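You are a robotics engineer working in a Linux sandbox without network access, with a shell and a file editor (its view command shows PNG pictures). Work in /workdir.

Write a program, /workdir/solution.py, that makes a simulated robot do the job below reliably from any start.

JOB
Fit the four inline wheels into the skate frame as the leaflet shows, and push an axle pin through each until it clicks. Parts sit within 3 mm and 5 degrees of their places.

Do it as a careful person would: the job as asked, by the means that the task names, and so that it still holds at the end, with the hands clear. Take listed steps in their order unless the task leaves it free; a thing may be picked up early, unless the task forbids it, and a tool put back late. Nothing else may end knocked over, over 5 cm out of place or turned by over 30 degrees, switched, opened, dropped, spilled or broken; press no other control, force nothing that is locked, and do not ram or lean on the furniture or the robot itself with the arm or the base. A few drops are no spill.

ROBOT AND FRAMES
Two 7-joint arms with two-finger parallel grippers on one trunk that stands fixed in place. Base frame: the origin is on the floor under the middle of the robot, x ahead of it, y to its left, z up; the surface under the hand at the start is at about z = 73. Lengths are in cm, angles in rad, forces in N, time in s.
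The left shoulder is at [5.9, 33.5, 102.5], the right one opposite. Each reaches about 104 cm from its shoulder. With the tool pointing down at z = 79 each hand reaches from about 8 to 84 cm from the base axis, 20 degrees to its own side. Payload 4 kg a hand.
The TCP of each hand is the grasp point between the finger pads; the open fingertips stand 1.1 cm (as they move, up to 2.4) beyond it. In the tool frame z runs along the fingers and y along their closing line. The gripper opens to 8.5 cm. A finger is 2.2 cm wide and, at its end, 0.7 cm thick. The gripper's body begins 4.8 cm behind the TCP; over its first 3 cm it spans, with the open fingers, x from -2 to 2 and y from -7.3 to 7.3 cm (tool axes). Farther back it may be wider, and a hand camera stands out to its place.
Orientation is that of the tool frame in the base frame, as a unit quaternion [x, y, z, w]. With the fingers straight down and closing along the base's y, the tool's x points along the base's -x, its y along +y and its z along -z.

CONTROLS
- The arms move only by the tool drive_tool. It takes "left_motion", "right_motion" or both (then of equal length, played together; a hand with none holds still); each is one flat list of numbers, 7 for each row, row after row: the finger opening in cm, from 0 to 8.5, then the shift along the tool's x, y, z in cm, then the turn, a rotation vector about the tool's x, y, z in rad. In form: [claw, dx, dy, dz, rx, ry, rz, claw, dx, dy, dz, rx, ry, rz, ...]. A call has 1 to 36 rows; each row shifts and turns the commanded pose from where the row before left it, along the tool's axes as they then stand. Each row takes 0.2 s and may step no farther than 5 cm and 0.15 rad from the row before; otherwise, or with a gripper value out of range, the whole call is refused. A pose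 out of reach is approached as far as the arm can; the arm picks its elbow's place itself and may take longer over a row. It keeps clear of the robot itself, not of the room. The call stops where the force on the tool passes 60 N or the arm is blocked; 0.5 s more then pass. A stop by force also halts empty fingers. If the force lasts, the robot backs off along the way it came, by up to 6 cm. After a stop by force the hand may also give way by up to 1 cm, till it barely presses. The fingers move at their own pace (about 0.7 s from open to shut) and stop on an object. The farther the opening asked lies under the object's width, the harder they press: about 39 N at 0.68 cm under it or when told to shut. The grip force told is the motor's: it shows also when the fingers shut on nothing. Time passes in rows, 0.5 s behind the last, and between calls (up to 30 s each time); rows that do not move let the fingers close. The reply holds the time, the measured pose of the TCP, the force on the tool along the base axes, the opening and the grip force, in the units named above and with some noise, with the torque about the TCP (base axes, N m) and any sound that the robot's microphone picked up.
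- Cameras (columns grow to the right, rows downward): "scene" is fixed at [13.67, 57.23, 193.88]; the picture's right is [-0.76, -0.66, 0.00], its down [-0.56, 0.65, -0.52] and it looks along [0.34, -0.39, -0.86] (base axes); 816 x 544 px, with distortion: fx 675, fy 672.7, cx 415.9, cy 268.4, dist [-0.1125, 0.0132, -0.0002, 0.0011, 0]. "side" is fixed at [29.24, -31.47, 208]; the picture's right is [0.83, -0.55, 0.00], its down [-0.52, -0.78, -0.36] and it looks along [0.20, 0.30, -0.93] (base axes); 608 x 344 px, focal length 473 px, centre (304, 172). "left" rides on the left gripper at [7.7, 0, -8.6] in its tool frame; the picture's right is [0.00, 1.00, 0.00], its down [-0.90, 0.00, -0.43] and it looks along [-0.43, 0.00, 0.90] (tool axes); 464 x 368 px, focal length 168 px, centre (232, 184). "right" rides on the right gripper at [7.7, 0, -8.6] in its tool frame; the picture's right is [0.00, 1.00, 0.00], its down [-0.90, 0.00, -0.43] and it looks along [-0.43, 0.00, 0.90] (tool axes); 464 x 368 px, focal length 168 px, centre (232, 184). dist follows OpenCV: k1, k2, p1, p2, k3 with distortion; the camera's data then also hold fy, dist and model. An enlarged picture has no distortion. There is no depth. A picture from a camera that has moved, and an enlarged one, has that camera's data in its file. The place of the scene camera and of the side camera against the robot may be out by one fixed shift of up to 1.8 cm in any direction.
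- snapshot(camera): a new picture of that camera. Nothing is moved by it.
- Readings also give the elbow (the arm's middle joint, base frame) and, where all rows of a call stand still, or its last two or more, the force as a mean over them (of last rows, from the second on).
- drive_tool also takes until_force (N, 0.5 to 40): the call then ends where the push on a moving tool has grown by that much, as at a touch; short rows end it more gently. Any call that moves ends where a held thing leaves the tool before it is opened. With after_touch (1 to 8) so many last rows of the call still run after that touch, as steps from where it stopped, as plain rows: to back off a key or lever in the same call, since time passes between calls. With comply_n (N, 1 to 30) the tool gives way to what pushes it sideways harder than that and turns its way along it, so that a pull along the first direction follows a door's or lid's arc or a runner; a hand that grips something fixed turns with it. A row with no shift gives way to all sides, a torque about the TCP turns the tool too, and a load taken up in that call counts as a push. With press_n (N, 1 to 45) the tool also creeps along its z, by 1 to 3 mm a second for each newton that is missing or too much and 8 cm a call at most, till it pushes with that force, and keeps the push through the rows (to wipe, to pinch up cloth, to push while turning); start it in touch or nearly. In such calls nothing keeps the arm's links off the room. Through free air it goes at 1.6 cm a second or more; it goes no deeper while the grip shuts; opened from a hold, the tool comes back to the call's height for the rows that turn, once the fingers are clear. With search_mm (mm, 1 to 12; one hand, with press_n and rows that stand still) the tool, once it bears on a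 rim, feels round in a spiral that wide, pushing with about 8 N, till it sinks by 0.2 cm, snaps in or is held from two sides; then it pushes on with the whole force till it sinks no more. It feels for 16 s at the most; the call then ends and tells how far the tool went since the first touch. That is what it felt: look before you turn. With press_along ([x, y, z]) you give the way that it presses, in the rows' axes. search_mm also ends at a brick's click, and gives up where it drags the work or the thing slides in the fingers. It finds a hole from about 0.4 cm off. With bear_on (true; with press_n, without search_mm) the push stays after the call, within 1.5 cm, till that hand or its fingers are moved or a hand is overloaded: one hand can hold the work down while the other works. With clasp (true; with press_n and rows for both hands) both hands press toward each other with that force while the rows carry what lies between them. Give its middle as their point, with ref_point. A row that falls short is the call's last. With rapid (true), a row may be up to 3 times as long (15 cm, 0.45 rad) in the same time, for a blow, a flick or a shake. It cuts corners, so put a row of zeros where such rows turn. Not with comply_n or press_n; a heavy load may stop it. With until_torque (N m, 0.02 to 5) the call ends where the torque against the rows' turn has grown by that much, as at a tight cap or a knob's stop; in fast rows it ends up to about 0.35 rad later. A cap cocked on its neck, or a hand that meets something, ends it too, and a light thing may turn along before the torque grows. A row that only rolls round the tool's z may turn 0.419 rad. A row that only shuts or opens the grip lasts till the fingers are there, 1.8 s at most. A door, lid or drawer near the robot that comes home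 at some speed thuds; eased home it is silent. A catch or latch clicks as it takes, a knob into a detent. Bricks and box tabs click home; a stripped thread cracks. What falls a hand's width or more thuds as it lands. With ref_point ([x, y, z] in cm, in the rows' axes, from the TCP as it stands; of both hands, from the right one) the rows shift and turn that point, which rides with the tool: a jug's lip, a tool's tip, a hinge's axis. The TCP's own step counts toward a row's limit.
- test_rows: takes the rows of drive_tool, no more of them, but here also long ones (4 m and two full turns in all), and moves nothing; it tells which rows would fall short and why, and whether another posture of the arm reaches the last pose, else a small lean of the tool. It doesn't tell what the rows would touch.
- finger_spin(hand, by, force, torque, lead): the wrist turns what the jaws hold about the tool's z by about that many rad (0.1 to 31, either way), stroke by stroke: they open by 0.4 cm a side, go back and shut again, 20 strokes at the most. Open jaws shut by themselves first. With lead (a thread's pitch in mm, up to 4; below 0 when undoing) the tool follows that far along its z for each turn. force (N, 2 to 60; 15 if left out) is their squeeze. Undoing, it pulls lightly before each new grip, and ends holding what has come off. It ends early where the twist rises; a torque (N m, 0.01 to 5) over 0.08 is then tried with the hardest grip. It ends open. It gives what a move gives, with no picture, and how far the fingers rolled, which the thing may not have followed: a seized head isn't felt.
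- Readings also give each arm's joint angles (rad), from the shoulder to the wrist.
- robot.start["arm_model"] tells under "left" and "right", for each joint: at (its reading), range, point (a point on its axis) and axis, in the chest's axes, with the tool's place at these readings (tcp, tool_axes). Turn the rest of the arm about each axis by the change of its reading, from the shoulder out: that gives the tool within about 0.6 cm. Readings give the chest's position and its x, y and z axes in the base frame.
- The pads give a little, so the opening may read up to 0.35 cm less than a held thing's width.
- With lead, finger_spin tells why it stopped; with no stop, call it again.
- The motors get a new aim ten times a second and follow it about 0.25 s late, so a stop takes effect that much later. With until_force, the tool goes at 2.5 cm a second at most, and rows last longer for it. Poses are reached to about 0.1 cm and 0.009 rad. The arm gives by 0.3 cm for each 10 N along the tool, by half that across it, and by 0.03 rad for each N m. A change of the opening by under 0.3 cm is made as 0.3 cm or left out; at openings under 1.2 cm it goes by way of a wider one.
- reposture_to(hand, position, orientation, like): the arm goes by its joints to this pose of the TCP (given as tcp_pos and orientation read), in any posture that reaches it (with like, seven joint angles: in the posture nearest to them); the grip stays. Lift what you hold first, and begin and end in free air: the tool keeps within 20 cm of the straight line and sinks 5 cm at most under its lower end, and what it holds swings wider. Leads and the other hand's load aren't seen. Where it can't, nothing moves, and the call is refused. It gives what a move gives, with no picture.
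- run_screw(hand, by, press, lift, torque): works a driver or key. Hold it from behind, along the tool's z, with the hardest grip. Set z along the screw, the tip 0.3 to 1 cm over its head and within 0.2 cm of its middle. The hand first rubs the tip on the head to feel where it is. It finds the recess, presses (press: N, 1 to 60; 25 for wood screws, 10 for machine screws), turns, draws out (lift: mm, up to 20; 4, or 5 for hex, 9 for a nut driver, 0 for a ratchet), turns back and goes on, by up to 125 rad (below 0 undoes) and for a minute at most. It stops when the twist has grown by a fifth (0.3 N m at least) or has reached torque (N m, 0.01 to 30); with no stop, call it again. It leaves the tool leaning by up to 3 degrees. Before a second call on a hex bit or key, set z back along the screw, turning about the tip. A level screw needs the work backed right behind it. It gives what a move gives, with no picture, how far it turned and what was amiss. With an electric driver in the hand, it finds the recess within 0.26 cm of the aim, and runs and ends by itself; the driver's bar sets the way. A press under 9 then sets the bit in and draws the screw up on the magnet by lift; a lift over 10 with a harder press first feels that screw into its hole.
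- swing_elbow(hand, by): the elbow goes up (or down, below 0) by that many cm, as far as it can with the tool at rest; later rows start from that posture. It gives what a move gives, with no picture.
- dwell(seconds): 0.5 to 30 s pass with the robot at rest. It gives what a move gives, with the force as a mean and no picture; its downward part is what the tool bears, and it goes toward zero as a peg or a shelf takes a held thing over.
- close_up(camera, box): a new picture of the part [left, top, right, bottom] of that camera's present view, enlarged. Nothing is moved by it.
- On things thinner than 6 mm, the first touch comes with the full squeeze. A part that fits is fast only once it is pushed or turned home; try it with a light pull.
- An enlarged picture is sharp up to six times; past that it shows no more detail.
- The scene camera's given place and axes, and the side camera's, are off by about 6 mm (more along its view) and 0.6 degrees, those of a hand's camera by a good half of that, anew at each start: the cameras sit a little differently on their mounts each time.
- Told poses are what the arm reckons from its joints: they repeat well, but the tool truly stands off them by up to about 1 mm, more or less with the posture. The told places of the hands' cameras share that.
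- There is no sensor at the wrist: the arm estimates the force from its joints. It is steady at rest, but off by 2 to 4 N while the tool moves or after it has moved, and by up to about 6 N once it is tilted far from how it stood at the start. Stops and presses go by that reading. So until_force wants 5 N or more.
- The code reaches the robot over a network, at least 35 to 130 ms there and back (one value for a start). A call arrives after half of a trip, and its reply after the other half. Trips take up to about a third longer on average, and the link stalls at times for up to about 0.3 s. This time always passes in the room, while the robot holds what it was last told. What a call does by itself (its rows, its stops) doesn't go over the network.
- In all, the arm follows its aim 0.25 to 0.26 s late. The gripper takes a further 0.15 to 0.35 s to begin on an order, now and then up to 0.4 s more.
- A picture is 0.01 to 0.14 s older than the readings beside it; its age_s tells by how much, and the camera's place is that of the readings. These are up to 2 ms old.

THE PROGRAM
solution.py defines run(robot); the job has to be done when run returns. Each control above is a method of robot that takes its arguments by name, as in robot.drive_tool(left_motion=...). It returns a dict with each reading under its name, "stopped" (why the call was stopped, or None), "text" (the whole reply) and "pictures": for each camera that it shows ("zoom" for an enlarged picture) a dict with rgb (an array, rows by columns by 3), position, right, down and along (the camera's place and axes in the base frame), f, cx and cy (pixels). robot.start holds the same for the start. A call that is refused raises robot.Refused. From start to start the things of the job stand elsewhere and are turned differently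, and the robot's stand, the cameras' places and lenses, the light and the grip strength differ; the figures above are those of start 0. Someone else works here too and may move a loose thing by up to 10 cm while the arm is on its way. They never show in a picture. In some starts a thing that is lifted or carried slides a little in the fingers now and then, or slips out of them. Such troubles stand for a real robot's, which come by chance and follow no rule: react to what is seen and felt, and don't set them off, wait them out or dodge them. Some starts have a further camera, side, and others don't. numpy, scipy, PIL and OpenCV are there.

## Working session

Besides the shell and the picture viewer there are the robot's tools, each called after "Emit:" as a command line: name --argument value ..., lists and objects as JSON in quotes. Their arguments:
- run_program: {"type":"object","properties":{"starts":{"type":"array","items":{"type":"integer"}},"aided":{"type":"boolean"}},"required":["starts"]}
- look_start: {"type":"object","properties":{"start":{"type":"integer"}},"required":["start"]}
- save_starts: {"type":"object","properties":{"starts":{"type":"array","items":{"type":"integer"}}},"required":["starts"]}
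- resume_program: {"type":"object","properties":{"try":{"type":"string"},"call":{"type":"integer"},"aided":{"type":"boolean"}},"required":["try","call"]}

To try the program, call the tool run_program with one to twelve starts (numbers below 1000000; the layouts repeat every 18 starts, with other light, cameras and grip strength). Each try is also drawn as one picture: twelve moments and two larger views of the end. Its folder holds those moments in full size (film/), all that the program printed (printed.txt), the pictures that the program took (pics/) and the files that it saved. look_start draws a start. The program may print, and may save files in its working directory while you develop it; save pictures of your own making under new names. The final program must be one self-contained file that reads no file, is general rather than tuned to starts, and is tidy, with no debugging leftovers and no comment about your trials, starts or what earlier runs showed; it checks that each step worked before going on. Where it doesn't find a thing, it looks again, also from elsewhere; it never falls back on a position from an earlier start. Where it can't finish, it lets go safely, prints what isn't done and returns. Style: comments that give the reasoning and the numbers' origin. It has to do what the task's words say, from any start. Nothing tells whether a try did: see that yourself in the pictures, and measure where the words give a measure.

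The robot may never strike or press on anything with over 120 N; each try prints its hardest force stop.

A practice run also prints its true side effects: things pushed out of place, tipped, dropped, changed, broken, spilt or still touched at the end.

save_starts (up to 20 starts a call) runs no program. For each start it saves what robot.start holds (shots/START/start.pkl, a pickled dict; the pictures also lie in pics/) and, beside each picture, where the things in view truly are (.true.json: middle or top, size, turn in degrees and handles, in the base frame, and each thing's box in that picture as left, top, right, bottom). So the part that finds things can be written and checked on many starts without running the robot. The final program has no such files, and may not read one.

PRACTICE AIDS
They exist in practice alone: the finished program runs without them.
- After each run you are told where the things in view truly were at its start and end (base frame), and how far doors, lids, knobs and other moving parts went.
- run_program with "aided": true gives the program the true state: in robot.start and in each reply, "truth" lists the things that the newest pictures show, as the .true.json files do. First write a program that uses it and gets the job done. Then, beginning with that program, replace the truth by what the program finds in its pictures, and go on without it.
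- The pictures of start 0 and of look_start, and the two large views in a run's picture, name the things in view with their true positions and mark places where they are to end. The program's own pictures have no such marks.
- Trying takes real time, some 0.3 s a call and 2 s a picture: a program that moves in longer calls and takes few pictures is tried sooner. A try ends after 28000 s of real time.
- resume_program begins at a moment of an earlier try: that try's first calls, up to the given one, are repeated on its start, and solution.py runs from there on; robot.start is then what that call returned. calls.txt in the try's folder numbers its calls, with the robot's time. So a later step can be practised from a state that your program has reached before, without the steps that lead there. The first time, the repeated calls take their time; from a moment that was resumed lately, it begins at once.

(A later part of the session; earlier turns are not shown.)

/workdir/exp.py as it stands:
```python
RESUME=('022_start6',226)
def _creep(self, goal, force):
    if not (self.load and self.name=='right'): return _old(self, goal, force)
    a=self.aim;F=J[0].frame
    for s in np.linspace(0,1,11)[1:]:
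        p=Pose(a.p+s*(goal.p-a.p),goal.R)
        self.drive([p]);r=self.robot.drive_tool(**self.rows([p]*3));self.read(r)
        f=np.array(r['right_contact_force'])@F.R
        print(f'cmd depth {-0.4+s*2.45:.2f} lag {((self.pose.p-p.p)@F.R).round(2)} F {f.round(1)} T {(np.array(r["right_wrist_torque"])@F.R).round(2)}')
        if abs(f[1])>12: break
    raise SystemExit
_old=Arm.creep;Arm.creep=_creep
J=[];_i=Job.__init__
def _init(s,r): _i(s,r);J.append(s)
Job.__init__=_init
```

```bash
cd /workdir && cat src/3_finders.py
```

```text
# ---------------------------------------------------------------- finding things

def calibrate(pictures, opening):
    """A hand camera's true place in tool axes, from the outlines of the hand's own pads, and its support.

    The told place is off by some 3 mm, more than a pin's tip forgives.
    """
    def mount(x):
        return Pose(MOUNT.world(x[:3]), MOUNT.R @ turn(x[3:]))

    def solids(view, x):
        def against_room(points):       # elsewhere a pad lies against the finger's own links
            across, _, along = mount(x).world(MOUNT.local(points)).T
            return (along > fingertip(opening) - 1) | ((across < -1) & (along > fingertip(opening) - 3.5))
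        return [(MOUNT.world(mount(x).local(pad(opening, side))), "dark", 120, against_room) for side in (-1, 1)]

    x, counts = fit([View(p, MOUNT) for p in pictures], solids, np.zeros(6), [0.3] * 3 + [0.006] * 3, 0.8)
    return mount(x), min(support(counts[k::2]) for k in (0, 1))


def find_leaflet(views):
    """The pose that best has paper just inside the sheet's rim and table just outside it, and its score."""
    across, up = np.linspace(-20, 20, 15), np.linspace(1, 29, 15)
    inner = np.r_[box([0], across, [1]), box([0], (-20, 20), up)]
    outer = np.r_[box([-1.3], across, [-0.7]), box([0], (-23, 23), up / 2)]     # higher up there is floor behind it
    papers = []
    for view in views:      # paper is bright and a quarter bluer than wood; what is hidden counts for nothing
        red, green, blue = cv2.split(view.rgb / WOOD)
        paper = np.float32(((blue > 1.25 * red) & (green > 0.7)) - 0.5) * (1 - view.shadow(view.blinds))
        papers.append(cv2.GaussianBlur(np.pad(paper[1:-1, 1:-1], 1), (0, 0), 1.5))

    def best(xs, ys, yaws):
        feet, axes = box(xs, ys, [TABLE]), [part_axes(yaw, -SHEET_LEAN) for yaw in yaws]
        scores = np.array([sum(sign * sample(paper, view.project(feet[:, None] + rim @ R.T)).mean(1)
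                               for view, paper in zip(views, papers) for sign, rim in ((1, inner), (-1, outer)))
                           for R in axes])
        i, j = np.unravel_index(scores.argmax(), scores.shape)
        return Pose(feet[j], axes[i]), scores.max()

    rough, _ = best(np.arange(65, 110, 1.0), np.arange(-36, 37, 2.0), np.arange(-0.66, 0.67, 0.06))
    fine = np.linspace(-1, 1, 9)
    return best(rough.p[0] + 1.5 * fine, rough.p[1] + 3 * fine, rough.yaw + 0.08 * fine)


def fit_frame(view, guess, capture, open_holes=()):
    """Fits the blue foot and, in a slanting view, the rings on the near wall. Returns (pose, support).

    The foot's long sides would also fit a frame that has slid lengthwise, so its ends are judged apart,
    or the rings where the ends are hidden. Wood where the foot or the channel should be rules a fit out.
    """
    _, aside, above = guess.local(view.pose.p)
    holes = open_holes if abs(aside) - WALL > 0.3 * above else ()
    tyres = cv2.dilate(view.mask("orange") + view.mask("teal"), np.ones((5, 5)))      # a fallen wheel may hide an edge

    def solids(view, x):
        frame = Pose(x[:3], part_axes(x[3]))

        def shown(points, at_ends):
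            return (view.sees(points, [frame.world(CHANNEL)]) & (sample(tyres, view.project(points)) < 0.5)
                    & ((abs(frame.local(points)[:, 0]) > 11.99) == at_ends))
        return ([(frame.world(PLATE), "blue", 240, lambda points: shown(points, False)),
                 (frame.world(PLATE), "blue", 400, lambda points: shown(points, True))]
                + [(frame.world(RING + [hole, np.sign(aside) * WALL, 0]), "dark", 32, view.sees) for hole in holes])

    x, counts = fit([view], solids, [*guess.p[:2], HOLE_Z, guess.yaw], [1, 1, 0.05, 0.1], capture)
    frame = Pose(x[:3], part_axes(x[3]))
    lengthwise = counts[1:2] if counts[1, 1] >= 10 else counts[1:]
    along = np.arange(-11.7, 12, 0.6)
    foot = view.share("wood", frame.world(box(along, np.arange(-4.2, 4.3, 0.4), PLATE[-1:, 2])), [frame.world(CHANNEL)])
    mouth = view.share("wood", frame.world(box(along, (-0.8, 0, 0.8), [WALL_TOP])))
    return frame, min(support(counts[:1], 15), support(lengthwise, 5)) * (foot < 0.1 and mouth < 0.6)


def find_frame(view, leaflet):
    """The frame, up to a half turn, or None.

    A blue patch may be only a strip of the foot, so each of its corners is tried as the foot's corner.
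    """
    fits = []
    for points, area in view.patches("blue", TABLE + 0.8, leaflet)[:3]:
        middle, (length, width), angle = cv2.minAreaRect(np.float32(points[:, :2]))
        yaw = np.radians(angle) + (width > length) * np.pi / 2
        spare = (np.ptp(PLATE, axis=0)[:2] - sorted((length, width), reverse=True)) / 2
        if area > 15 and spare.min() > -2:
            patch = Pose([*middle, HOLE_Z], part_axes(yaw))
            fits += [fit_frame(view, Pose(patch.world(corner), patch.R), 1.2)
                     for corner in box(*((-s, s) if s > 0.7 else (0,) for s in spare), [0])]
    frame, share = max(fits, key=lambda found: found[1], default=(None, 0))
    return frame if share > 0.62 else None


def label_contrast(view, frame):
    """How much more fine print the +y wall shows at its middle, where the size label is, than beside it."""
    along, z = np.meshgrid(np.arange(-3.4, 3.41, 0.05), np.arange(-0.3, 0.31, 0.05) - 2.8)
    wall = frame.world(np.stack([along, np.full_like(z, WALL), z], -1))
    grey = np.log(sample(view.rgb, view.project(wall)).mean(2) + 5)
    fine = ndimage.gaussian_filter(grey, 1) - ndimage.gaussian_filter(grey, (1, 6))
    return fine[abs(along) < 1.2].std() / (fine[abs(along) > 1.6].std() + 0.002)


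def fit_part(views, base, guess, looks, spread, capture):
    """Fits a round part whose pose is given in the axes of `base`. Returns (pose, counts).

    looks(view, pose) lists its solids as fit wants them; `spread` is the doubt about its x, y, z, yaw and rise.
    """
    def pose(x):
        return Pose(x[:3], guess.R @ part_axes(*x[3:]))

    x, counts = fit(views, lambda view, x: looks(view, base.carry(pose(x))), [*guess.p, 0, 0], spread, capture)
    return pose(x), counts


def near_seal(view, wheel, size=1.0):
    """The seal that faces the camera."""
    return wheel.world(SEAL * [np.sign(wheel.local(view.pose.p)[0]), size, size])


def fit_wheel(views, colour, base, guess, spread, capture, frame=None):
    """The tyre's outline gives the wheel's place; seen face on, only its seal tells how it leans."""
    def looks(view, wheel):
        def shown(points):
            return view.sees(points) & (~hidden(view.pose.p, points, frame, WALLS) if frame else True)

        facing = abs(unit(wheel.local(view.pose.p))[0]) > 0.4
        return [(wheel.world(WHEEL), colour, 160, shown),
                (near_seal(view, wheel), "red", 40, lambda points: shown(points) & facing)]

    wheel, counts = fit_part(views, base, guess, looks, spread, capture)
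    return wheel, support(counts[::2])


def pin_about(head, yaw, rise):
    """The pose of a pin from the middle of its head."""
    return Pose(head + 0.6 * part_axes(yaw, rise)[:, 0], part_axes(yaw, rise))


def fit_pin(views, guess, spread, capture):
    """The head is fitted first and alone gives the support, since highlights on the shaft pass for its edges."""
    def head(view, pin):
        return [(pin.world(HEAD), "red", 90, None)]

    def head_and_shaft(view, pin):
        return head(view, pin) + [(pin.world(SHAFT), "any", 60, lambda points: view.sees(points, [pin.world(HEAD)]))]

    rough, _ = fit_part(views, BASE, guess, head, spread, capture)
    pin, counts = fit_part(views, BASE, rough, head_and_shaft, spread, 0.15)
    return pin, support(counts[::2])


def fit_held_pin(view, tool, guess):
    """A pin in tool axes, and its support. The pads keep it in their middle plane, but it may slide and swing there.

    The pads mirror the head's sides and the wall mirrors the shaft, so the head's ends tell how far
    it has slid, and the tip how far it has swung.
    """
    def head(view, pin):
        return [(pin.world(HEAD), "red", 90, lambda points: abs(pin.local(points)[:, 1]) < 0.74)]

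    def head_and_tip(view, pin):
        return head(view, pin) + [(pin.world(SHAFT), "any", 200, lambda points: pin.local(points)[:, 0] > 2.9)]

    slid, _ = fit_part([view], tool, guess, head, [0.003, 0.003, 0.5, 0.002, 0.002], 0.8)
    fits = [fit_part([view], tool, slid.carry(pin_about(np.array([-0.6, 0, 0]), 0, swing)), head_and_tip,
                     [0.15, 0.003, 0.3, 0.002, 0.03], 0.3) for swing in (0, -0.09, 0.09)]
    # A swing is rare, so each degree of it has to be worth 0.6 more of the tip's 40 spots.
    pin, counts = max(fits, key=lambda found: found[1][1, 0] - 35 * distance(found[0].R[:, 0], guess.R[:, 0]))
    return pin, support(counts[:1], 30)


def fit_ring(view, frame, hole, pin):
    """The middle of a hole's black ring, seen past the pin before it, and its support."""
    def solids(view, x):
        return [(frame.world(RING + x), "dark", 60, lambda points: view.sees(points, [pin.world(SHAFT)]))]

    x, counts = fit([view], solids, [hole, WALL, 0], [0.3, 0.07, 0.1], 0.35)
    return frame.world(x), support(counts, 25)


class Blob:
    """The convex outline of a patch in its picture, and the point of its level that lies behind its middle."""

    def __init__(self, view, points):
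        self.view, self.hull = view, cv2.convexHull(np.float32(view.project(points)))
        moments = cv2.moments(self.hull)
        self.area = moments["m00"] + 1e-9
        self.middle = view.on_level(np.array([[moments["m10"], moments["m01"]]]) / self.area, points[0, 2])[0]

    def overlap(self, solid):
        shape = cv2.convexHull(np.float32(self.view.project(solid)))
        common = cv2.intersectConvexConvex(self.hull, shape)[0]
        return common / (self.area + cv2.contourArea(shape) - common)


def find_blobs(view, kind, z, leaflet):
    """Patches that could be a pin's head (2 cm2 from above) or a wheel of that colour (14 to 38 cm2), if partly hidden."""
    colour, least, most = ("red", 0.6, 6) if kind == "pin" else (kind, 5, 90)
    return [Blob(view, points) for points, area in view.patches(colour, z, leaflet) if least < area < most]


def find_wheels(view, colour, leaflet):
    """The wheels of a colour that stand in their holders."""
    wheels = []
    for blob in find_blobs(view, colour, WHEEL_Z, leaflet):
        guess = max((Pose(blob.middle, part_axes(yaw)) for yaw in np.arange(0, np.pi, 0.1)),
                    key=lambda wheel: blob.overlap(wheel.world(WHEEL)))
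        wheel, share = fit_wheel([view], colour, BASE, guess, [1, 1, 0.05, 0.1, 0.01], 0.8)
        if share > 0.55:
            wheels.append(wheel)
    return wheels


def shaft_yaw(views, head, rise):
    """The way in which a shaft leaves a head: bare steel has more blue in it than board or wood beside it."""
    yaws = np.arange(0, 2 * np.pi, 0.04)
    strip = box(np.arange(1.6, 3.5, 0.1), np.arange(-0.7, 0.71, 0.1), [0])
    strips = np.array([head + strip @ part_axes(yaw, rise).T for yaw in yaws])
    blue = sum(sample(view.rgb[..., 2].copy(), view.project(strips)) for view in views).reshape(len(yaws), -1, 15)
    ridge = blue[..., 4:11].mean(2) - np.maximum(blue[..., :3].mean(2), blue[..., -3:].mean(2))
    return yaws[ndimage.gaussian_filter1d(np.percentile(ridge, 30, axis=1), 1.5, mode="wrap").argmax()]


def find_pins(view, leaflet):
    """The pins that lie on their rests."""
    fits = [fit_pin([view], pin_about(blob.middle, shaft_yaw([view], blob.middle, 0), 0),
                    [0.5, 0.5, 0.05, 0.05, 0.01], 0.4) for blob in find_blobs(view, "pin", PIN_Z, leaflet)]
    return [pin for pin, share in fits if share > 0.5]


def match_blobs(views, kind, place, leaflet):
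    """The patches, one of each view, that show the same thing near a place, and where their rays meet."""
    def meeting(blobs):
        across = [np.eye(3) - np.outer(ray, ray) for ray in (unit(blob.middle - blob.view.pose.p) for blob in blobs)]
        point = np.linalg.solve(sum(across), sum(a @ blob.middle for a, blob in zip(across, blobs)))
        miss = sum(np.linalg.norm(a @ (point - blob.middle)) for a, blob in zip(across, blobs))
        return 4 * miss + distance(point, place) + 10 * max(0, TABLE - point[2]), blobs, point

    pairs = itertools.product(*(find_blobs(view, kind, place[2], leaflet) for view in views))
    return min(map(meeting, pairs), key=lambda match: match[0], default=(0, None, None))[1:]


def locate_wheel(blobs, middle, colour, frame):
    """A wheel's pose, however it lies, and its support. One in a slot shows too little to be guessed from its outline."""
    def likeness(wheel):
        return sum(blob.overlap(wheel.world(WHEEL)) + 0.2 * blob.view.share("red", near_seal(blob.view, wheel, 0.8))
                   for blob in blobs)

    guesses = [Pose(middle, part_axes(yaw, rise)) for rise in np.arange(0, 1.6, 0.26)
               for yaw in np.arange(0, 2 * np.pi, 0.26 / np.cos(rise))]
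    guesses = sorted(guesses, key=likeness)[-3:] + [slot(frame, hole) for hole in SLOTS
                                                    if distance(slot(frame, hole).p, middle) < 5]
    views = [blob.view for blob in blobs]
    return max((fit_wheel(views, colour, BASE, guess, [1, 1, 1, 0.2, 0.2], 1.0, frame) for guess in guesses),
               key=lambda found: found[1])


def locate_pin(blobs, middle):
    """A pin's pose and its support. On a flat surface its shaft dips by 0.14 rad; on an edge, by more or less."""
    views = [blob.view for blob in blobs]
    return max((fit_pin(views, pin_about(middle, shaft_yaw(views, middle, rise), rise),
                        [0.5, 0.5, 0.5, 0.1, 0.15], 0.4) for rise in (-0.5, -0.14, 0.3)), key=lambda found: found[1])
```

```bash
cd /workdir && cat src/4_arm.py src/5_grips.py
```

```text
# ---------------------------------------------------------------- one arm

class Arm:
    """An arm with its hand camera. Rows shift the commanded pose, so that pose is kept as `aim`."""

    def __init__(self, robot, name):
        self.robot, self.name = robot, name
        model = robot.start["arm_model"][name]
        self.shoulder = np.add(robot.start["chest position"], model["point"][1])
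        self.side = np.sign(self.shoulder[1])
        self.sense = np.sign(np.dot(model["axis"][6], np.array(model["tool_axes"])[:, 2]))
        self.mount, self.gains, self.sounds = MOUNT, 1.0, ""
        self.load = None        # the Grip with which the fingers hold a part
        self.read(robot.start)
        self.aim, self.claw = self.pose, OPEN

    def read(self, reply):
        own = {key.split("_", 1)[-1]: value for key, value in reply.items() if key.startswith(self.name + "_")}
        self.pose = Pose(own["tcp_pos"], Rot.from_quat(own["orientation"]).as_matrix())
        self.opening = own["opening"]
        self.twist = np.pi - self.sense * own["joint angles"][6]
        self.sounds += str(reply.get("heard", ""))
        return reply

    def posture(self, pose):
        """With the elbow up: the span from shoulder to wrist, and the last joint's twist, from 0 to 2 pi."""
        wrist = pose.world([0, 0, -WRIST_TO_TCP]) - self.shoulder
        span, line = np.linalg.norm(wrist), unit(wrist)
        along = min((span ** 2 + UPPER_ARM ** 2 - FOREARM ** 2) / (2 * span), UPPER_ARM)
        elbow = along * line + np.sqrt(UPPER_ARM ** 2 - along ** 2) * unit(UP - line * line[2])
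        x, y, _ = (wrist - elbow) @ pose.R
        return span, np.arctan2(-y, -x) % (2 * np.pi)

    def windings(self, goals):
        """Ways round from goal to goal, as lists of yaw changes, those that spare the last joint first.

        That joint stops 3.05 rad from its middle; a swing of the elbow can add some 0.8 rad.
        """
        ways = [(0.0, self.twist + wrap(self.posture(self.aim)[1] - self.twist), [])]
        for a, b in zip([self.aim, *goals], goals):
            short = wrap(b.lean_and_yaw()[1] - a.lean_and_yaw()[1])
            change = short + wrap(self.posture(b)[1] - self.posture(a)[1] - short)
            laps = (0, -2 * np.pi, 2 * np.pi) if min(a.p[2], b.p[2]) > CLEAR_Z - 0.5 else (0,)
            ways = [(cost + abs(short + lap) + 20 * max(0, abs(twist + change + lap - np.pi) - 2.9),
                     twist + change + lap, spins + [short + lap])
                    for cost, twist, spins in ways for lap in laps if abs(twist + change + lap - np.pi) < 3.9]
        return [spins for _, _, spins in sorted(ways)]

    def rows(self, poses, claws=None):
        flat = []
        for a, b, claw in zip([self.aim, *poses], poses, claws or itertools.repeat(self.claw)):
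            flat += [claw, *a.local(b.p), *Rot.from_matrix(a.R.T @ b.R).as_rotvec()]
        return {f"{self.name}_motion": [float(value) for value in flat]}

    def plan(self, goals):
        """The yaw changes with which the arm reaches all the goals in turn, or None."""
        for spins in self.windings(goals)[:2]:
            path = [pose for leg in zip([self.aim, *goals], goals, spins) for pose in between(*leg, 15, 0.5)]
            if f"{self.name} hand would fall short" not in self.robot.test_rows(**self.rows(path)):
                return spins
        return None

    def drive(self, poses, claws=None, **options):
        """Plays poses as rows. Returns why the move ended early, or None."""
        for k in range(0, len(poses), 36):
            batch = poses[k:k + 36]
            stopped = self.read(self.robot.drive_tool(**self.rows(batch, claws), **options))["stopped"]
            self.aim = self.pose if stopped else batch[-1]
            if self.load and self.opening < 0.6:
                self.load = None
                self.robot.dwell(seconds=2)      # for the part to come to rest
                raise Trouble(f"the part has slipped out of the {self.name} hand")
            if stopped:
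                return stopped
        return None

    def follow(self, path):
        """Moves through free air and comes to rest, so that a picture fits the readings."""
        stopped = self.drive(path + path[-1:] * 2)
        if stopped or distance(self.pose.p, path[-1].p) > 0.7:
            self.aim = self.pose
            raise Trouble(f"the {self.name} hand did not arrive: {stopped or 'it fell short'}")

    def spin_to(self, goal):
        return wrap(goal.lean_and_yaw()[1] - self.aim.lean_and_yaw()[1])

    def move(self, goal, step=2.0):
        """A short, straight move."""
        self.follow(between(self.aim, goal, self.spin_to(goal), step, 0.13))

    def settle(self, goal):
        """A short move, made again from the measured pose while that is a millimetre or a degree off."""
        for _ in range(3):
            self.move(goal, 1.0)
            if distance(self.pose.p, goal.p) < 0.1 and Rot.from_matrix(self.pose.R.T @ goal.R).magnitude() < 0.017:
                return
            self.aim = self.pose

    def creep(self, goal, force):
        """A slow, straight move that ends at a touch. Returns how far short of the goal it ended."""
        path = between(self.aim, goal, self.spin_to(goal), 0.35, 0.02)
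        self.drive(path + path[-1:], until_force=force)
        return distance(self.pose.p, goal.p)

    def grip(self, opening):
        self.claw = opening
        self.drive([self.aim] * 2)

    def release(self, opening):
        self.load = None
        self.grip(opening)

    def lifted(self, pose):
        """That pose, raised if need be till the hand and its load clear all the parts."""
        lowest = (HAND_BALLS[:, :3] @ pose.R[2] - HAND_BALLS[:, 3]).min()
        if self.load:
            lowest = min(lowest, (self.load.outline() @ pose.R[2]).min())
        return pose.at_height(max(pose.p[2], CLEAR_Z, CEILING - lowest))

    def rise(self):
        if self.lifted(self.aim).p[2] > self.aim.p[2] + 0.3:
            self.move(self.lifted(self.aim))

    def cruise(self, goal, spin):
        self.follow([self.lifted(pose) for pose in between(self.aim, goal, spin, 3.0, 0.13)])

    def travel(self, place, pitch=0.0, yaw=None):
        """Goes to a place high over the table; without a yaw, in the one that leaves the wrist as it is."""
        self.rise()
        goals = [Pose(place, tool_axes(a, pitch)) for a in (np.arange(0, 6.2, 0.3) if yaw is None else [yaw])]
        goal = min(goals, key=lambda pose: abs(self.posture(pose)[1] - np.clip(self.twist, 0.6, 5.7)))
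        spins = self.plan([goal])
        if spins is None:
            raise Trouble(f"the {self.name} hand cannot get to {np.round(place)}")
        self.cruise(goal, spins[0])

    def park(self):
        """Beside the trunk, out of the other arm's way."""
        place = np.array([35, 50 * self.side, 102])
        if distance(self.aim.p, place) > 2:
            self.travel(place)

    def picture(self, points=None):
        """A picture of the hand camera, enlarged round the given points, up to the six times that stay sharp."""
        if points is None:
            return self.robot.snapshot(camera=self.name)["pictures"][self.name]
        d = self.pose.carry(self.mount).local(points)
        uv = (HAND_PICTURE / 2 + HAND_FOCUS * d[:, :2] / np.maximum(d[:, 2:], 1)).clip(0, HAND_PICTURE)
        size = HAND_PICTURE * np.clip(((np.ptp(uv, axis=0) + 20) / HAND_PICTURE).max(), 1 / 6, 0.95)
        corner = np.clip((uv.min(0) + uv.max(0) - size) / 2, 0, HAND_PICTURE - size)
        reply = self.robot.close_up(camera=self.name, box=[float(value) for value in (*corner, *(corner + size))])
        return reply["pictures"]["zoom"]

    def look(self, points=None):
        picture = self.picture(points)
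        blinds = gripper(self.opening) + ([self.load.outline()] if self.load else [])
        return View(picture, self.pose.carry(self.mount), self.gains, [self.pose.world(solid) for solid in blinds])

    def calibrate(self, places):
        """Pictures the open pads from here and from those places, until both stand out all round.

        Only the pads stay dark in the brightest of several pictures; dark things behind them drop out.
        """
        pictures = {}
        for place in [None, *places]:
            if place:
                self.travel(place, OVERVIEW_PITCH, 0.0)
            for side in (-1, 1):
                new = self.picture(self.pose.world(pad(OPEN, side)))
                pictures[side] = {**new, "rgb": np.maximum(new["rgb"], pictures.get(side, new)["rgb"])}
            if place:
                mount, share = calibrate(pictures.values(), self.opening)
                if share > 0.85:
                    break
        self.mount = mount


# ---------------------------------------------------------------- ways to hold things

TILTS = np.radians(np.arange(-40, 41, 4))       # the far end of the table is reached only with a leaning hand
EITHER_WAY = list(itertools.product((0, np.pi), TILTS))
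# Parts as they are mostly held, in tool axes. The fingertips reach to a wheel's middle, so that it can
# slide a little and stay. A pin's head is taken from behind the rails of its rest, its tip in the camera's view.
HELD_WHEEL = Pose([0, 0, 2.3], tool_axes(np.pi / 2).T)
HELD_PIN = Pose([-1.15, 0, 1.2], tool_axes(0).T)


@dataclass
class Grip:
    """A way to take a part."""
    tool: Pose
    held: Pose          # the part in tool axes, once the fingers have shut
    shape: np.ndarray
    width: float        # of the part between the pads
    opening: float      # of the fingers as they come down
    price: float        # how awkward it is, in radians of lean

    def outline(self):
        return self.held.world(self.shape)


def laying(place, yaw, held, roll):
    """The tool pose that has a held part at a place, its axis level along the yaw; it may roll about that axis."""
    return holding(part_axes(yaw) @ turn([roll, 0, 0]) @ held.R.T, held.p, place)


def reaching_round(point, axes, width, aside, below):
    """The tool pose whose pads, shut to a width, have the point `aside` from their middle and end `below` under it."""
    lowest = min((pad(width, side) @ axes[2]).min() for side in (-1, 1))
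    return holding(axes, np.array([aside, 0, (lowest + below - aside * axes[2, 0]) / axes[2, 2]]), point)


def face_grips(wheel):
    """Closing on the faces of a wheel that leans by up to 0.6 rad, the fingers set it upright on its lowest point.

    The shallower grip is for a wheel that has to be drawn out of a wrong slot.
    """
    if abs(wheel.rise) > 0.62:
        return []
    upright = Pose(wheel.p + 2.2 * (UP - part_axes(wheel.yaw, wheel.rise)[:, 2]), part_axes(wheel.yaw))
    opening = round(min(OPEN, 5 + 8.8 * abs(wheel.R[2, 0])), 1)
    grips = []
    for (flip, tilt), less in itertools.product(EITHER_WAY, (0, 1.5)):
        tool = laying(upright.p, upright.yaw + flip, HELD_WHEEL.shifted([0, 0, less]), tilt)
        grips.append(Grip(tool, tool.relative(upright), WHEEL, WHEEL_WIDTH, opening, 0.4 * less))
    return grips


def tyre_grips(wheel):
    """A wheel that lies is taken across its tyre, with the pads 0.2 cm off the table.

    To stand it up the hand has to turn by a right angle, so the more it leans now, the less it leans over the slot.
    """
    grips = []
    for yaw, pitch in itertools.product(wheel.yaw + np.arange(24) * np.pi / 12, np.radians(np.arange(-45, 46, 10))):
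        axes = tool_axes(yaw, pitch)
        to_camera, across, along = wheel.R[:, 0] @ axes
        if abs(across) < 0.1:
            lean = np.arcsin(abs(along))
            camera_low = max(0, lean - 1) if to_camera * along < 0 else 0
            tool = reaching_round(wheel.p, axes, 2 * WHEEL_RADIUS, 0.35 * np.sin(pitch), WHEEL_WIDTH / 2 - 0.2)
            grips.append(Grip(tool, tool.relative(wheel), WHEEL, 2 * WHEEL_RADIUS, OPEN, 1 + 2 * lean + 2 * camera_low))
    return grips


def pin_grips(pin):
    """By its head: deep on its rest, and with the pads 0.1 cm off the ground where it lies on something flat.

    With the pin level, the hand must not lean over the frame by more than 0.3 rad nor its camera hang too low.
    """
    grips = []
    for pitch, roll, opening in itertools.product((-0.2, 0, 0.2, 0.4, 0.6), (-0.2, -0.1, 0, 0.1, 0.2), (3.6, 2.6)):
        if -0.3 < pitch - pin.rise < 0.8:
            for aside, below in ((-0.55, 1.25), (0.75 * np.sin(pitch) - 0.2, HEAD_WIDTH / 2 - 0.1)):
                tool = reaching_round(pin.world([-0.6, 0, 0]), tool_axes(pin.yaw, pitch, roll), HEAD_WIDTH, aside, below)
                price = 0.5 * abs(pitch - pin.rise) + abs(roll) + 0.15 * (3.6 - opening) + 0.6 * (1.25 - below)
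                held = Pose(tool.local(pin.p) * [1, 0, 1], HELD_PIN.R @ part_axes(0, pin.rise - pitch))
                grips.append(Grip(tool, held, HEAD, HEAD_WIDTH, opening, price))
    return grips


def pinch_grip(frame, hole, opening, flip, tilt):
    """The tool pose with one pad on the far wall and the other facing the pin's head.

    The pin's tip has to come 0.2 cm out of the far wall. So the hand rolls a little: the near
    fingertip is level with the pin's axis, and the far one bears on the wall 0.5 cm above it.
    """
    axes = tool_axes(frame.yaw + flip, tilt) @ turn([0.11 * np.cos(flip), 0, 0])
    return holding(axes, np.array([0, 0, fingertip(opening) + 0.25]), frame.world([hole, opening / 2 - WALL, 0]))
```

```bash
cd /workdir && sed -n 1,330p src/6_job.py
```

```text
# ---------------------------------------------------------------- the job

# The leaflet's steps 2 and 3: orange wheels into the end slots, then teal ones between them.
COLOUR_AT = {SLOTS[0]: "orange", SLOTS[3]: "orange", SLOTS[1]: "teal", SLOTS[2]: "teal"}
EASY_TILT = 0.45
STAND_OFF = 0.9             # of a pin's tip from the wall, for the last look
FREE_DEPTH = 2.05           # the farthest that a pin slides in before its lock resists; the least is 1.2 cm
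TRIES = 12


def on_board(parts, stand, board):
    """What loose parts stand in, as poses with their boxes, and the board under them if all four are known."""
    fixtures = [(part, stand) for part in parts]
    if len(parts) == 4:
        fixtures.append((Pose(np.mean([part.p for part in parts], axis=0), parts[0].R), board))
    return fixtures


class Job:
    def __init__(self, robot):
        self.robot = robot
        self.arms = self.left, self.right = Arm(robot, "left"), Arm(robot, "right")
        self.leaflet = self.frame = self.bare = None
        self.loose = {"orange": [], "teal": [], "pin": []}      # where the loose parts were last seen
        self.fixtures, self.failed_grips = [], []
        self.wheels_in, self.pins_in, self.pins_home = [], [], []       # by their holes

    # ---- reaching

    def gaps(self, points, frame, holes):
        """How far points lie from the table and all that stands on it, with the frame there and wheels at those holes."""
        boxes = [(frame, WALLS), (frame, PLATE), (self.leaflet, SHEET), *self.fixtures]
        wheels = self.loose["orange"] + self.loose["teal"] + [slot(frame, hole) for hole in holes]
        return np.min([points[:, 2] - TABLE, *(gaps_to_box(points, *thing) for thing in boxes),
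                       *(gaps_to_wheel(points, wheel) for wheel in wheels)], axis=0)

    def hand_room(self, tool, frame, holes):
        return (self.gaps(tool.world(HAND_BALLS[:, :3]), frame, holes) - HAND_BALLS[:, 3]).min()

    def finger_room(self, tool, *openings):
        points = np.concatenate([finger_points(opening) for opening in openings])
        return self.gaps(tool.world(points), self.frame, self.wheels_in).min()

    def make_way_for(self, arm):
        for other in self.arms:
            if other is not arm:
                other.park()
        arm.rise()

    def approach(self, arm, poses_for, styles, drawback=lambda *style: 0):
        """Picks the easiest style in which poses_for(*style) can be reached, and hovers over its first pose."""
        def route(style):
            poses = poses_for(*style)
            return [arm.lifted(poses[0]), *poses]

        def cost(style):
            poses = route(style)
            spans, twists = np.transpose([arm.posture(pose) for pose in poses])
            if spans.max() > FULL_SPAN - 0.8:
                return np.inf
            room = min(self.hand_room(pose, self.frame, self.wheels_in) for pose in poses)
            # In radians of lean: a nearly straight arm is soft, and a wrist near its stop has no play.
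            return (np.linalg.norm(poses[1].lean_and_yaw()[0]) + 0.06 * max(0, spans.max() - 69)
                    + max(0, abs(twists - np.pi).max() - 2.7) + 0.015 * abs(twists[0] - arm.twist)
                    + 0.1 * max(0, 2.5 - room) + drawback(*style)) if room > 0.5 else np.inf

        self.make_way_for(arm)
        for price, style in sorted(((cost(style), style) for style in styles), key=lambda option: option[0])[:12]:
            spins = arm.plan(route(style)) if price < np.inf else None
            if spins:
                arm.cruise(route(style)[0], spins[0])
                return style
        raise OutOfReach(f"the {arm.name} hand finds no way to its goal")

    def over_frame(self, arm, poses_for, styles):
        """Like approach, for poses that go by the frame, which is looked at from there."""
        for _ in range(3):
            style = self.approach(arm, poses_for, styles)
            if self.see_frame(arm) < 1.5:
                return style
        raise Trouble("the frame is not where it was seen")

    # ---- looking about

    def overviews(self, arm):
        """Wide views: from where the hand is, then from several places over the table."""
        self.make_way_for(arm)
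        yield arm.look()
        for x, y in ((55, 24), (56, 2), (52, 44), (50, -16), (64, 22)):
            arm.travel([x, y * arm.side, 104], OVERVIEW_PITCH, 0.0)
            yield arm.look()

    def survey(self):
        """Calibrates the hand cameras and finds the leaflet, the frame, the parts and the bare table."""
        views = []
        for arm in self.arms:
            arm.calibrate([[55, y * arm.side, 104] for y in (24, 32, 18)])
            arm.gains = white_balance(arm.picture())
            views.append(arm.look())
        scene = self.robot.snapshot(camera="scene")["pictures"]["scene"]
        self.leaflet, _ = find_leaflet([*views, View(scene, gains=white_balance(scene))])
        self.bare = np.any([(sample(view.mask("wood"), view.project(TABLE_MAP)) > 0.5)
                            & view.inside(view.project(TABLE_MAP)) & view.sees(TABLE_MAP) for view in views], axis=0)
        for colour in ("orange", "teal"):
            self.loose[colour] = find_wheels(views[0], colour, self.leaflet)[:2]
        wheels = self.loose["orange"] + self.loose["teal"]
        # A wide view shows the red heads; which way the shafts point takes an enlarged one.
        heads = [blob.middle + 4 * CUBE for blob in find_blobs(views[1], "pin", PIN_Z, self.leaflet)
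                 if all(distance(blob.middle, wheel.p) > 5 for wheel in wheels)]
        self.loose["pin"] = find_pins(self.right.look(np.concatenate(heads)), self.leaflet)[:4] if heads else []
        self.fixtures = on_board(wheels, HOLDER, WHEEL_BOARD) + on_board(self.loose["pin"], REST, PIN_BOARD)
        self.frame = self.frame_in(itertools.chain(views, self.overviews(self.left)))

    def frame_in(self, views):
        for view in views:
            frame = find_frame(view, self.leaflet)
            if frame:
                return frame
        raise Trouble("the frame is out of sight")

    def see_frame(self, arm):
        """Takes the frame's pose from a new picture. Returns how far its holes are from where they were."""
        before = self.frame
        view = arm.look(before.world(np.r_[PLATE, CHANNEL]))
        frame, share = fit_frame(view, before, 0.6, [hole for hole in SLOTS if hole not in self.pins_in])
        if share < 0.62:
            frame = self.frame_in(self.overviews(arm))
            # It has been pushed, not turned about, so its label still faces the same way.
            self.frame = Pose(frame.p, part_axes(before.yaw + wrap(2 * (frame.yaw - before.yaw)) / 2))
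            return np.inf
        self.frame = frame
        holes = box(SLOTS, [0], [0])
        return distance(frame.world(holes), before.world(holes)).max()

    def find_label(self):
        """Turns the frame's axes so that +y is the side with the size label.

        The print is legible only from 40 degrees or more off the vertical. A labelled wall's contrast
        is about 3 or more, a plain one's about 1 or less.
        """
        def side(flip):
            return Pose(self.frame.p, part_axes(self.frame.yaw + flip))

        def vantage(flip, out):
            return [Pose(side(flip).world([0, out, CLEAR_Z - HOLE_Z]), tool_axes(side(flip).yaw - np.pi / 2))]

        contrasts = {}
        for arm in (self.left, self.right, self.left):
            styles = [(flip, out) for flip in (0, np.pi) if flip not in contrasts for out in (15, 17)]
            if not styles:
                break
            try:
                flip, _ = self.over_frame(arm, vantage, styles)
            except OutOfReach:
                continue
            view = arm.look(side(flip).world(box((-4, 4), [WALL], (-4, -2))))
            contrasts[flip] = label_contrast(view, side(flip))
            if not 1.2 < contrasts[flip] < 2.4:
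                break
        if not contrasts:
            raise Trouble("neither wall of the frame can be seen from the side")
        self.frame = side(max((0, np.pi), key=lambda flip: contrasts.get(flip, 1.7)))

    # ---- finding parts that have fallen or been moved

    def known(self, kind):
        """The outlines of the parts of a kind that are accounted for, loose or fitted."""
        if kind == "pin":
            return ([pin.world(1.2 * HEAD) for pin in self.loose[kind]]
                    + [self.frame.world(box((hole - 1, hole + 1), (WALL, WALL + 1.5), (-1, 1))) for hole in self.pins_in])
        fitted = [slot(self.frame, hole) for hole in self.wheels_in if COLOUR_AT[hole] == kind]
        return [wheel.world(1.1 * WHEEL) for wheel in self.loose[kind] + fitted]

    def search(self, arm, kind):
        """Looks about until all the parts of a kind are accounted for, or there is nowhere left to look."""
        def complete():
            return len(self.known(kind)) >= (4 if kind == "pin" else 2)

        if complete():
            return
        self.see_frame(arm)
        tried = []
        for view in self.overviews(arm):
            view.blinds += self.known(kind)
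            places = [blob.middle for blob in find_blobs(view, kind, TABLE + 2, self.leaflet)]
            for place in sorted(places, key=lambda place: distance(place, self.frame.p)):
                if all(distance(place, other) > 1.5 for other in tried):
                    tried.append(place)
                    with contextlib.suppress(OutOfReach):
                        self.examine(arm, kind, place)
                    if complete():
                        return

    def two_views(self, arm, place):
        """Enlarged views of a place from well apart, with the frame as little in the way as may be."""
        def vantage(yaw, tilt):
            return [holding(tool_axes(yaw, tilt), np.array([2, 0, 15]), place)]

        def drawback(*style):
            eye = vantage(*style)[0].world(MOUNT.p)
            return (hidden(eye, place + box((-2, 0, 2), (-2, 0, 2), [-1]), self.frame, CHANNEL).mean()
                    + 2 * any(distance(eye, view.pose.p) < 9 for view in views))

        views = []
        for _ in range(2):
            self.approach(arm, vantage, itertools.product(np.arange(0, 6.2, 0.4), (-0.5, -0.25, 0, 0.25, 0.5)), drawback)
            views.append(arm.look(place + 5.5 * CUBE))
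        return views

    def examine(self, arm, kind, place):
        """Notes a part near that place, if there is one: as fitted if it is in its place, else as the next to take."""
        views = self.two_views(arm, place)
        for view in views:
            view.blinds += self.known(kind)
        blobs, middle = match_blobs(views, kind, place, self.leaflet)
        if not blobs:
            return
        if kind == "pin":
            part, share = locate_pin(blobs, middle)
            along, out, up = self.frame.local(middle)
            holes = [hole for hole in SLOTS if np.hypot(along - hole, up) < 0.7 and 0 < out < WALL + SHAFT_LENGTH]
        else:
            part, share = locate_wheel(blobs, middle, kind, self.frame)
            holes = [hole for hole in SLOTS if COLOUR_AT[hole] == kind and share > 0.5
                     and distance(slot(self.frame, hole).p, part.p) < 0.4]
        fitted = self.pins_in if kind == "pin" else self.wheels_in
        if holes:
            fitted += [hole for hole in holes if hole not in fitted]
        elif share > 0.5 and part.p[2] > TABLE:
            self.loose[kind].insert(0, part)

    # ---- moving the frame within reach

    def strain(self, frame):
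        """The greatest lean of a hand that the remaining work would need with the frame there."""
        ways = -np.sin(TILTS)[:, None] * frame.R[:, 0] + np.cos(TILTS)[:, None] * UP
        needs = [(self.left, [hole, 0, CEILING + WHEEL_RADIUS - HOLE_Z], HELD_WHEEL.p[2])
                 for hole in SLOTS if hole not in self.wheels_in]
        needs += [(self.right, [hole, out, CLEAR_Z - HELD_PIN.p[2] - HOLE_Z], HELD_PIN.p[2])
                  for hole in SLOTS if hole not in self.pins_home for out in (0, 7)]
        worst = 0.0
        for arm, place, lever in needs:      # each cm that even the best lean leaves wanting counts as 0.5 rad
            spans = distance(frame.world(place) + (lever + WRIST_TO_TCP) * ways, arm.shoulder)
            worst = max(worst, (abs(TILTS) + 0.5 * np.maximum(0, spans - (FULL_SPAN - 2))).min())
        return worst

    def crowding(self, frame):
        """By how many cm the right hand would lack room, at the end holes or at the loose pins."""
        tools = [laying(frame.world([hole, WALL + SHAFT_LENGTH + STAND_OFF, 0]), frame.yaw - np.pi / 2, HELD_PIN, 0)
                 for hole in (SLOTS[0], SLOTS[3])]
        tools += [laying(pin.p, pin.yaw, HELD_PIN, 0) for pin in self.loose["pin"]]
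        return max(0, 1.5 - min(self.hand_room(tool, frame, SLOTS) for tool in tools))

    def better_place(self):
        """The least shift and turn of the frame over bare table that makes the work easy, or None."""
        def trouble(frame):
            return 40 * max(0, self.strain(frame) - 0.8 * EASY_TILT) + 4 * self.crowding(frame)

        if self.strain(self.frame) < EASY_TILT and self.crowding(self.frame) < 0.7:
            return None
        self.bare |= (abs(self.frame.local(TABLE_MAP)[..., :2]) < (15, 6.5)).all(-1)
        free = ndimage.binary_erosion(ndimage.binary_closing(self.bare))
        for part in itertools.chain(*self.loose.values()):
            free &= distance(TABLE_MAP[..., :2], part.p[:2]) > 4
        foot = box(np.linspace(-13, 13, 14), np.linspace(-5, 5, 6), [0])
        options = []
        for dx, dy, spin in box(np.arange(-12, 12.1, 1.5), np.arange(-12, 12.1, 1.5), np.arange(-0.45, 0.46, 0.15)):
            way = [Pose(self.frame.p + s * np.array([dx, dy, 0]), part_axes(self.frame.yaw + s * spin)) for s in (0.5, 1)]
            cells = np.concatenate([frame.world(foot) for frame in way]) - TABLE_MAP[0, 0]
            if ndimage.map_coordinates(free, cells.T[:2], order=0).all():
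                options.append((trouble(way[1]) + 0.4 * np.hypot(dx, dy) + 3 * abs(spin), way[1]))
        price, place = min(options, key=lambda option: option[0], default=(np.inf, None))
        return place if price < trouble(self.frame) - 0.5 else None

    def make_room(self):
        """Slides the frame nearer if the hands could not work on it where it stands."""
        place = self.better_place()
        if not place:
            return
        arm = min((arm for arm in self.arms if not arm.load), key=lambda arm: distance(arm.shoulder, self.frame.p))

        def grips(flip, tilt):
            # Drawn up by 1.3 cm, the soft arm takes most of the frame's weight, so it slides without tipping.
            start, end = (holding(tool_axes(frame.yaw + flip, tilt), np.array([0, 0, 0.4]), frame.p)
                          for frame in (self.frame, place))
            return [start, start.shifted(1.3 * UP), end.shifted(1.3 * UP), end]

        arm.claw = 6.5
        start, *slide = grips(*self.over_frame(arm, grips, EITHER_WAY))
        arm.move(arm.lifted(start))
        if arm.creep(start, 9) > 0.6:
            raise Trouble("the fingers met something on their way round the frame")
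        arm.grip(0)
        if abs(arm.opening - 2 * WALL) < 0.4:
            for goal in slide:
                if arm.drive(between(arm.aim, goal, arm.spin_to(goal), 0.4, 0.03) + [goal]):
                    break
        arm.grip(6.5)
        arm.aim = arm.pose
        arm.rise()
        self.frame = place
        self.see_frame(arm)

    # ---- taking parts

    def take(self, arm, kind):
        """Takes the next loose part of a kind, in the easiest way for which there is room."""
        def drawback(grip):
            # The touch of a fingertip is harmless, so lack of room only counts against a grip.
            room = self.finger_room(grip.tool, grip.opening, grip.width)
            room_aside = self.finger_room(grip.tool.shifted(0.6 * UP), grip.opening)
            failures = sum(distance(grip.tool.world(5 * CUBE), tool.world(5 * CUBE)).max() < 1.5 for tool in self.failed_grips)
            return grip.price + 10 * max(0, -room) + max(0, 0.6 - room_aside) + failures

        name = kind if kind == "pin" else f"{kind} wheel"
        if not self.loose[kind]:
            raise Trouble(f"no loose {name} is in sight")
        part = seen = self.loose[kind].pop(0)
        grips = pin_grips(part) if kind == "pin" else face_grips(part) + tyre_grips(part)
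        grip, = self.approach(arm, lambda grip: [grip.tool], [(grip,) for grip in grips], drawback)
        arm.grip(grip.opening)
        for capture in (1.0, 0.4):      # from the hover, and again with the fingertips just over the part
            if kind == "pin":
                view = arm.look(seen.world(np.r_[HEAD, SHAFT]))
                seen, share = fit_pin([view], seen, [0.5, 0.5, 0.05, 0.15, 0.01], 0.65 * capture)
            else:
                view = arm.look(seen.world(1.3 * WHEEL))
                seen, share = fit_wheel([view], kind, BASE, seen, [1, 1, 0.05, 0.1, 0.02], capture, self.frame)
            if share < 0.5:
                raise Trouble(f"the {name} is not where it was seen")
```

```bash
cd /workdir && sed -n 331,700p src/6_job.py; cat build.sh; cat exp_drop.py
```

```text
            tool = seen.carry(part.relative(grip.tool))
            arm.settle(tool.shifted((3 if kind == "pin" else 4.4) * UP))
        self.failed_grips.append(tool)
        if arm.creep(tool, 8) > 0.35:
            raise Trouble(f"the fingers met something beside the {name}")
        arm.grip(0)
        closed = arm.opening
        if abs(closed - grip.width) > 0.3:
            arm.grip(grip.opening)
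            raise Trouble(f"the fingers shut to {closed:.1f} cm, not on the {name}'s {grip.width} cm")
        self.failed_grips.clear()
        arm.load = replace(grip, tool=tool)
        arm.rise()

    def put_back(self, arm):
        """Sets the held part down where it was taken."""
        grip = arm.load
        self.approach(arm, lambda: [grip.tool], [()])
        arm.move(grip.tool.shifted(4.4 * UP))
        arm.creep(grip.tool, 6)
        arm.release(grip.opening)
        arm.rise()

    # ---- wheels

    def hover_over_slot(self, arm, hole):
        def poses(flip, tilt):
            return [laying(slot(self.frame, hole).p + 7 * UP, self.frame.yaw + np.pi / 2 + flip, HELD_WHEEL, tilt)]

        self.over_frame(arm, poses, EITHER_WAY)

    def seat_wheel(self, arm, hole):
        """Lowers the wheel between the walls until the fingers nearly touch; the slot's cradle centres it as it sinks."""
        def seat(flip, roll):
            return laying(slot(self.frame, hole).p, self.frame.yaw + np.pi / 2 + flip, grip.held, roll)

        grip, above = arm.load, (WALL_TOP + WHEEL_RADIUS + 0.7) * UP
        self.hover_over_slot(arm, hole)
        view = arm.look(arm.pose.world(grip.held.world(1.3 * WHEEL)))
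        view.blinds = []
        held, share = fit_wheel([view], COLOUR_AT[hole], arm.pose, grip.held, [0.5, 0.05, 0.5, 0.05, 0.05], 1.2)
        if share < 0.5:
            raise Trouble("the wheel cannot be made out in the fingers")
        grip.held = held
        styles = [style for style in itertools.product((0, np.pi), np.radians(np.arange(-180, 180, 4)))
                  if abs(seat(*style).R[2, 1]) < 0.04 and seat(*style).R[2, 2] < 0.2]      # with the closing line level
        tool = seat(*self.approach(arm, lambda *style: [seat(*style).shifted(by) for by in (above, 2 * UP)], styles))
        opening = grip.width + 0.8
        lowest = next((pose for pose in (tool.shifted(height * UP) for height in np.arange(0.05, above[2], 0.15))
                       if self.finger_room(pose, grip.width, opening) > 0.2), None)
        if not lowest:
            raise Trouble("held as it is, the wheel cannot be brought between the walls")
        arm.settle(tool.shifted(above))
        if arm.creep(lowest, 14) > 0.9:       # rubbing along a wall takes up to 8 N
            raise Trouble("the wheel stuck above its seat")
        arm.release(opening)
        arm.rise()

    def is_seated(self, arm, hole):
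        arm.claw = 5.0
        self.hover_over_slot(arm, hole)
        place = slot(self.frame, hole)
        wheel, share = fit_wheel([arm.look(place.world(1.2 * WHEEL))], COLOUR_AT[hole], place, BASE,
                                 [0.1, 0.5, 0.5, 0.03, 0.03], 0.5, self.frame)
        return share > 0.5 and np.linalg.norm(wheel.p) < 0.4

    def mount_wheel(self, hole):
        arm = self.left
        self.make_room()
        if not arm.load:
            self.search(arm, COLOUR_AT[hole])
            if hole in self.wheels_in:
                return
            self.take(arm, COLOUR_AT[hole])
        self.seat_wheel(arm, hole)
        if not self.is_seated(arm, hole):
            raise Trouble("the wheel is not seen in its seat")
        self.wheels_in.append(hole)

    # ---- pins

    def start_pin(self, arm, hole):
        """Slides the held pin through the near wall and into the wheel, as far as it goes freely."""
        def tool(mouth, out, roll):
            return laying(mouth + (SHAFT_LENGTH + out) * self.frame.R[:, 1], self.frame.yaw - np.pi / 2, grip.held, roll)

        def tools(roll):
            return [tool(self.frame.world([hole, WALL, 0]), out, roll) for out in (STAND_OFF, -FREE_DEPTH)]

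        grip = arm.load
        roll, = self.over_frame(arm, tools, [(tilt,) for tilt in TILTS])
        for _ in range(3):      # looks again whenever the look has called for a large correction
            before = tools(roll)[0]
            arm.move(before.at_height(arm.aim.p[2]))
            arm.move(before)
            view = arm.look(np.r_[arm.pose.world(grip.outline()), self.frame.world(RING + [hole, WALL, 0])])
            held, share = fit_held_pin(view, arm.pose, grip.held)
            mouth, ring_share = fit_ring(view, self.frame, hole, arm.pose.carry(held))
            if share < 0.5 or ring_share < 0.5:
                raise Trouble("the pin or its hole cannot be made out")
            grip.held = held
            if distance(tool(mouth, STAND_OFF, roll).p, before.p) < 0.6:
                break
        arm.settle(tool(mouth, 0.4, roll))
        arm.sounds = ""
        if FREE_DEPTH - arm.creep(tool(mouth, -FREE_DEPTH, roll), 8) < 0.9:
            arm.move(tool(mouth, STAND_OFF, roll), 0.5)
            raise Trouble("the pin stuck at the mouth of its hole")
        arm.release(3.6)
        self.pins_in.append(hole)
        arm.rise()

    def pin_gap(self, arm, hole):
        """How far the pin's head stands off the wall, or None if no pin is seen in that hole."""
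        def looks(view, pin):
            return [(pin.world(HEAD), "red", 90, view.sees)]

        view = arm.look(self.frame.world(box((hole - 1, hole + 1), (WALL, WALL + 4.5), (-1, 1))))
        axis = self.frame.carry(Pose([hole, WALL, 0], part_axes(-np.pi / 2)))
        fits = [fit_part([view], axis, BASE.shifted([-gap, 0, 0]), looks, [0.5, 0.1, 0.03, 0.02, 0.02], 0.4)
                for gap in np.arange(0, 3.1, 0.6)]
        pin, counts = max(fits, key=lambda found: support(found[1]))
        return -pin.p[0] if support(counts) > 0.4 else None

    def click_pin(self, arm, hole):
        """Squeezes the pin home between its head and the far wall.

        Its lock takes some 20 N, and the loose frame would slide away from half that push.
        """
        home = 2 * WALL + HEAD_LENGTH
        span = home + SHAFT_LENGTH - FREE_DEPTH
        arm.claw = OPEN
        style = self.over_frame(arm, lambda *style: [pinch_grip(self.frame, hole, span, *style)], EITHER_WAY)
        gap = self.pin_gap(arm, hole)
        if gap is None:
            self.pins_in.remove(hole)
            raise Trouble("the pin is not in its hole")
        start = pinch_grip(self.frame, hole, home + gap, *style)
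        arm.claw = min(OPEN, home + gap + 1.5)
        arm.settle(start.shifted(4 * UP))
        if arm.creep(start, 8) > 0.5:
            raise Trouble("the fingers met something beside the pin's head")
        arm.grip(home + gap + 0.3)
        openings = list(np.repeat(np.linspace(home + gap, home, 6), 2))
        # The fingers press only as hard as they are asked to shut beyond what they hold.
        arm.drive([pinch_grip(self.frame, hole, opening, *style) for opening in openings],
                  [opening - 0.5 for opening in openings])
        arm.grip(0)
        arm.grip(home + 2.5)
        arm.rise()
        self.see_frame(arm)
        gap = self.pin_gap(arm, hole)
        if gap is None or gap > (0.25 if "snap" in arm.sounds else 0.08):
            raise Trouble("the pin has not clicked home")
        self.pins_home.append(hole)

    def mount_pin(self, hole):
        arm = self.right
        self.make_room()
        if not arm.load and hole not in self.pins_in:
            self.search(arm, "pin")
        if hole not in self.pins_in:
            if not arm.load:
                self.take(arm, "pin")
            self.start_pin(arm, hole)
        self.click_pin(arm, hole)

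    # ---- the whole

    def attempt(self, step, *args):
        """Runs a step; after trouble it clears the parts and begins the step again from what is seen."""
        troubles_in_hand = 0
        for _ in range(TRIES):
            try:
                for arm in self.arms:
                    arm.rise()
                    if arm.load and troubles_in_hand >= 3:      # a fresh grip may do better
                        self.put_back(arm)
                return step(*args)
            except (Trouble, self.robot.Refused) as trouble:
                print(f"Trouble: {trouble}.")
                troubles_in_hand = troubles_in_hand + 1 if self.left.load or self.right.load else 0
        raise Trouble("too many tries")

    def work(self):
        self.attempt(self.survey)
        self.attempt(self.find_label)
        for hole in COLOUR_AT:
            self.attempt(self.mount_wheel, hole)
        for hole in SLOTS:
            self.attempt(self.mount_pin, hole)

    def withdraw(self):
        for arm in self.arms:
            if arm.load:
                self.put_back(arm)
            arm.park()


def run(robot):
    job = Job(robot)
    try:
        job.work()
        print("All four wheels are in the frame and all four pins have clicked home.")
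    except Trouble:
        print(f"Not done: {4 - len(job.wheels_in)} wheels are not in the frame "
              f"and {4 - len(job.pins_home)} pins have not clicked home.")
    with contextlib.suppress(Trouble):
        job.attempt(job.withdraw)
#!/bin/bash
# ./build.sh            clean program
# ./build.sh dev [exp.py]   with the recorder (and an experiment's overrides)
cd /workdir
cat src/*.py > solution.py
[ -n "$2" ] && { echo; echo; cat "$2"; } >> solution.py
[ "$1" = dev ] && cat dev.py >> solution.py
python3 -c "import ast;ast.parse(open('solution.py').read())" && wc -l solution.py
BUDGET = {"left": 2, "right": 4}
SEED = 1
_drive = Arm.drive
def _dropping(self, poses, claws=None, **options):
    if not hasattr(self, "rng"):
        self.rng = np.random.default_rng(int(abs(self.pose.p).sum() * 100) + SEED); self.budget = BUDGET[self.name]; self.left_rows = None
    if not self.load:
        self.left_rows = None
    elif self.budget and not options:
        if self.left_rows is None:
            self.left_rows = int(self.rng.integers(1, 26 if self.name == "left" else 38)) if self.rng.random() < 0.75 else 9999
        if self.left_rows < len(poses):
            k = self.left_rows; self.budget -= 1
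            load, self.load = self.load, None
            path = (poses + poses[-1:] * 3)[max(0, k - 30):k + 3]
            _drive(self, path, [0] * (len(path) - 3) + [min(OPEN, load.width + 1.2)] * 3)
            _drive(self, [self.aim] * 4, [min(OPEN, load.width + 1.2)] * 4)
            print("dropped at", self.pose.p.round(1))
            self.load = load
            return _drive(self, [self.aim] * 2)
        self.left_rows -= len(poses)
    return _drive(self, poses, claws, **options)
Arm.drive = _dropping
```

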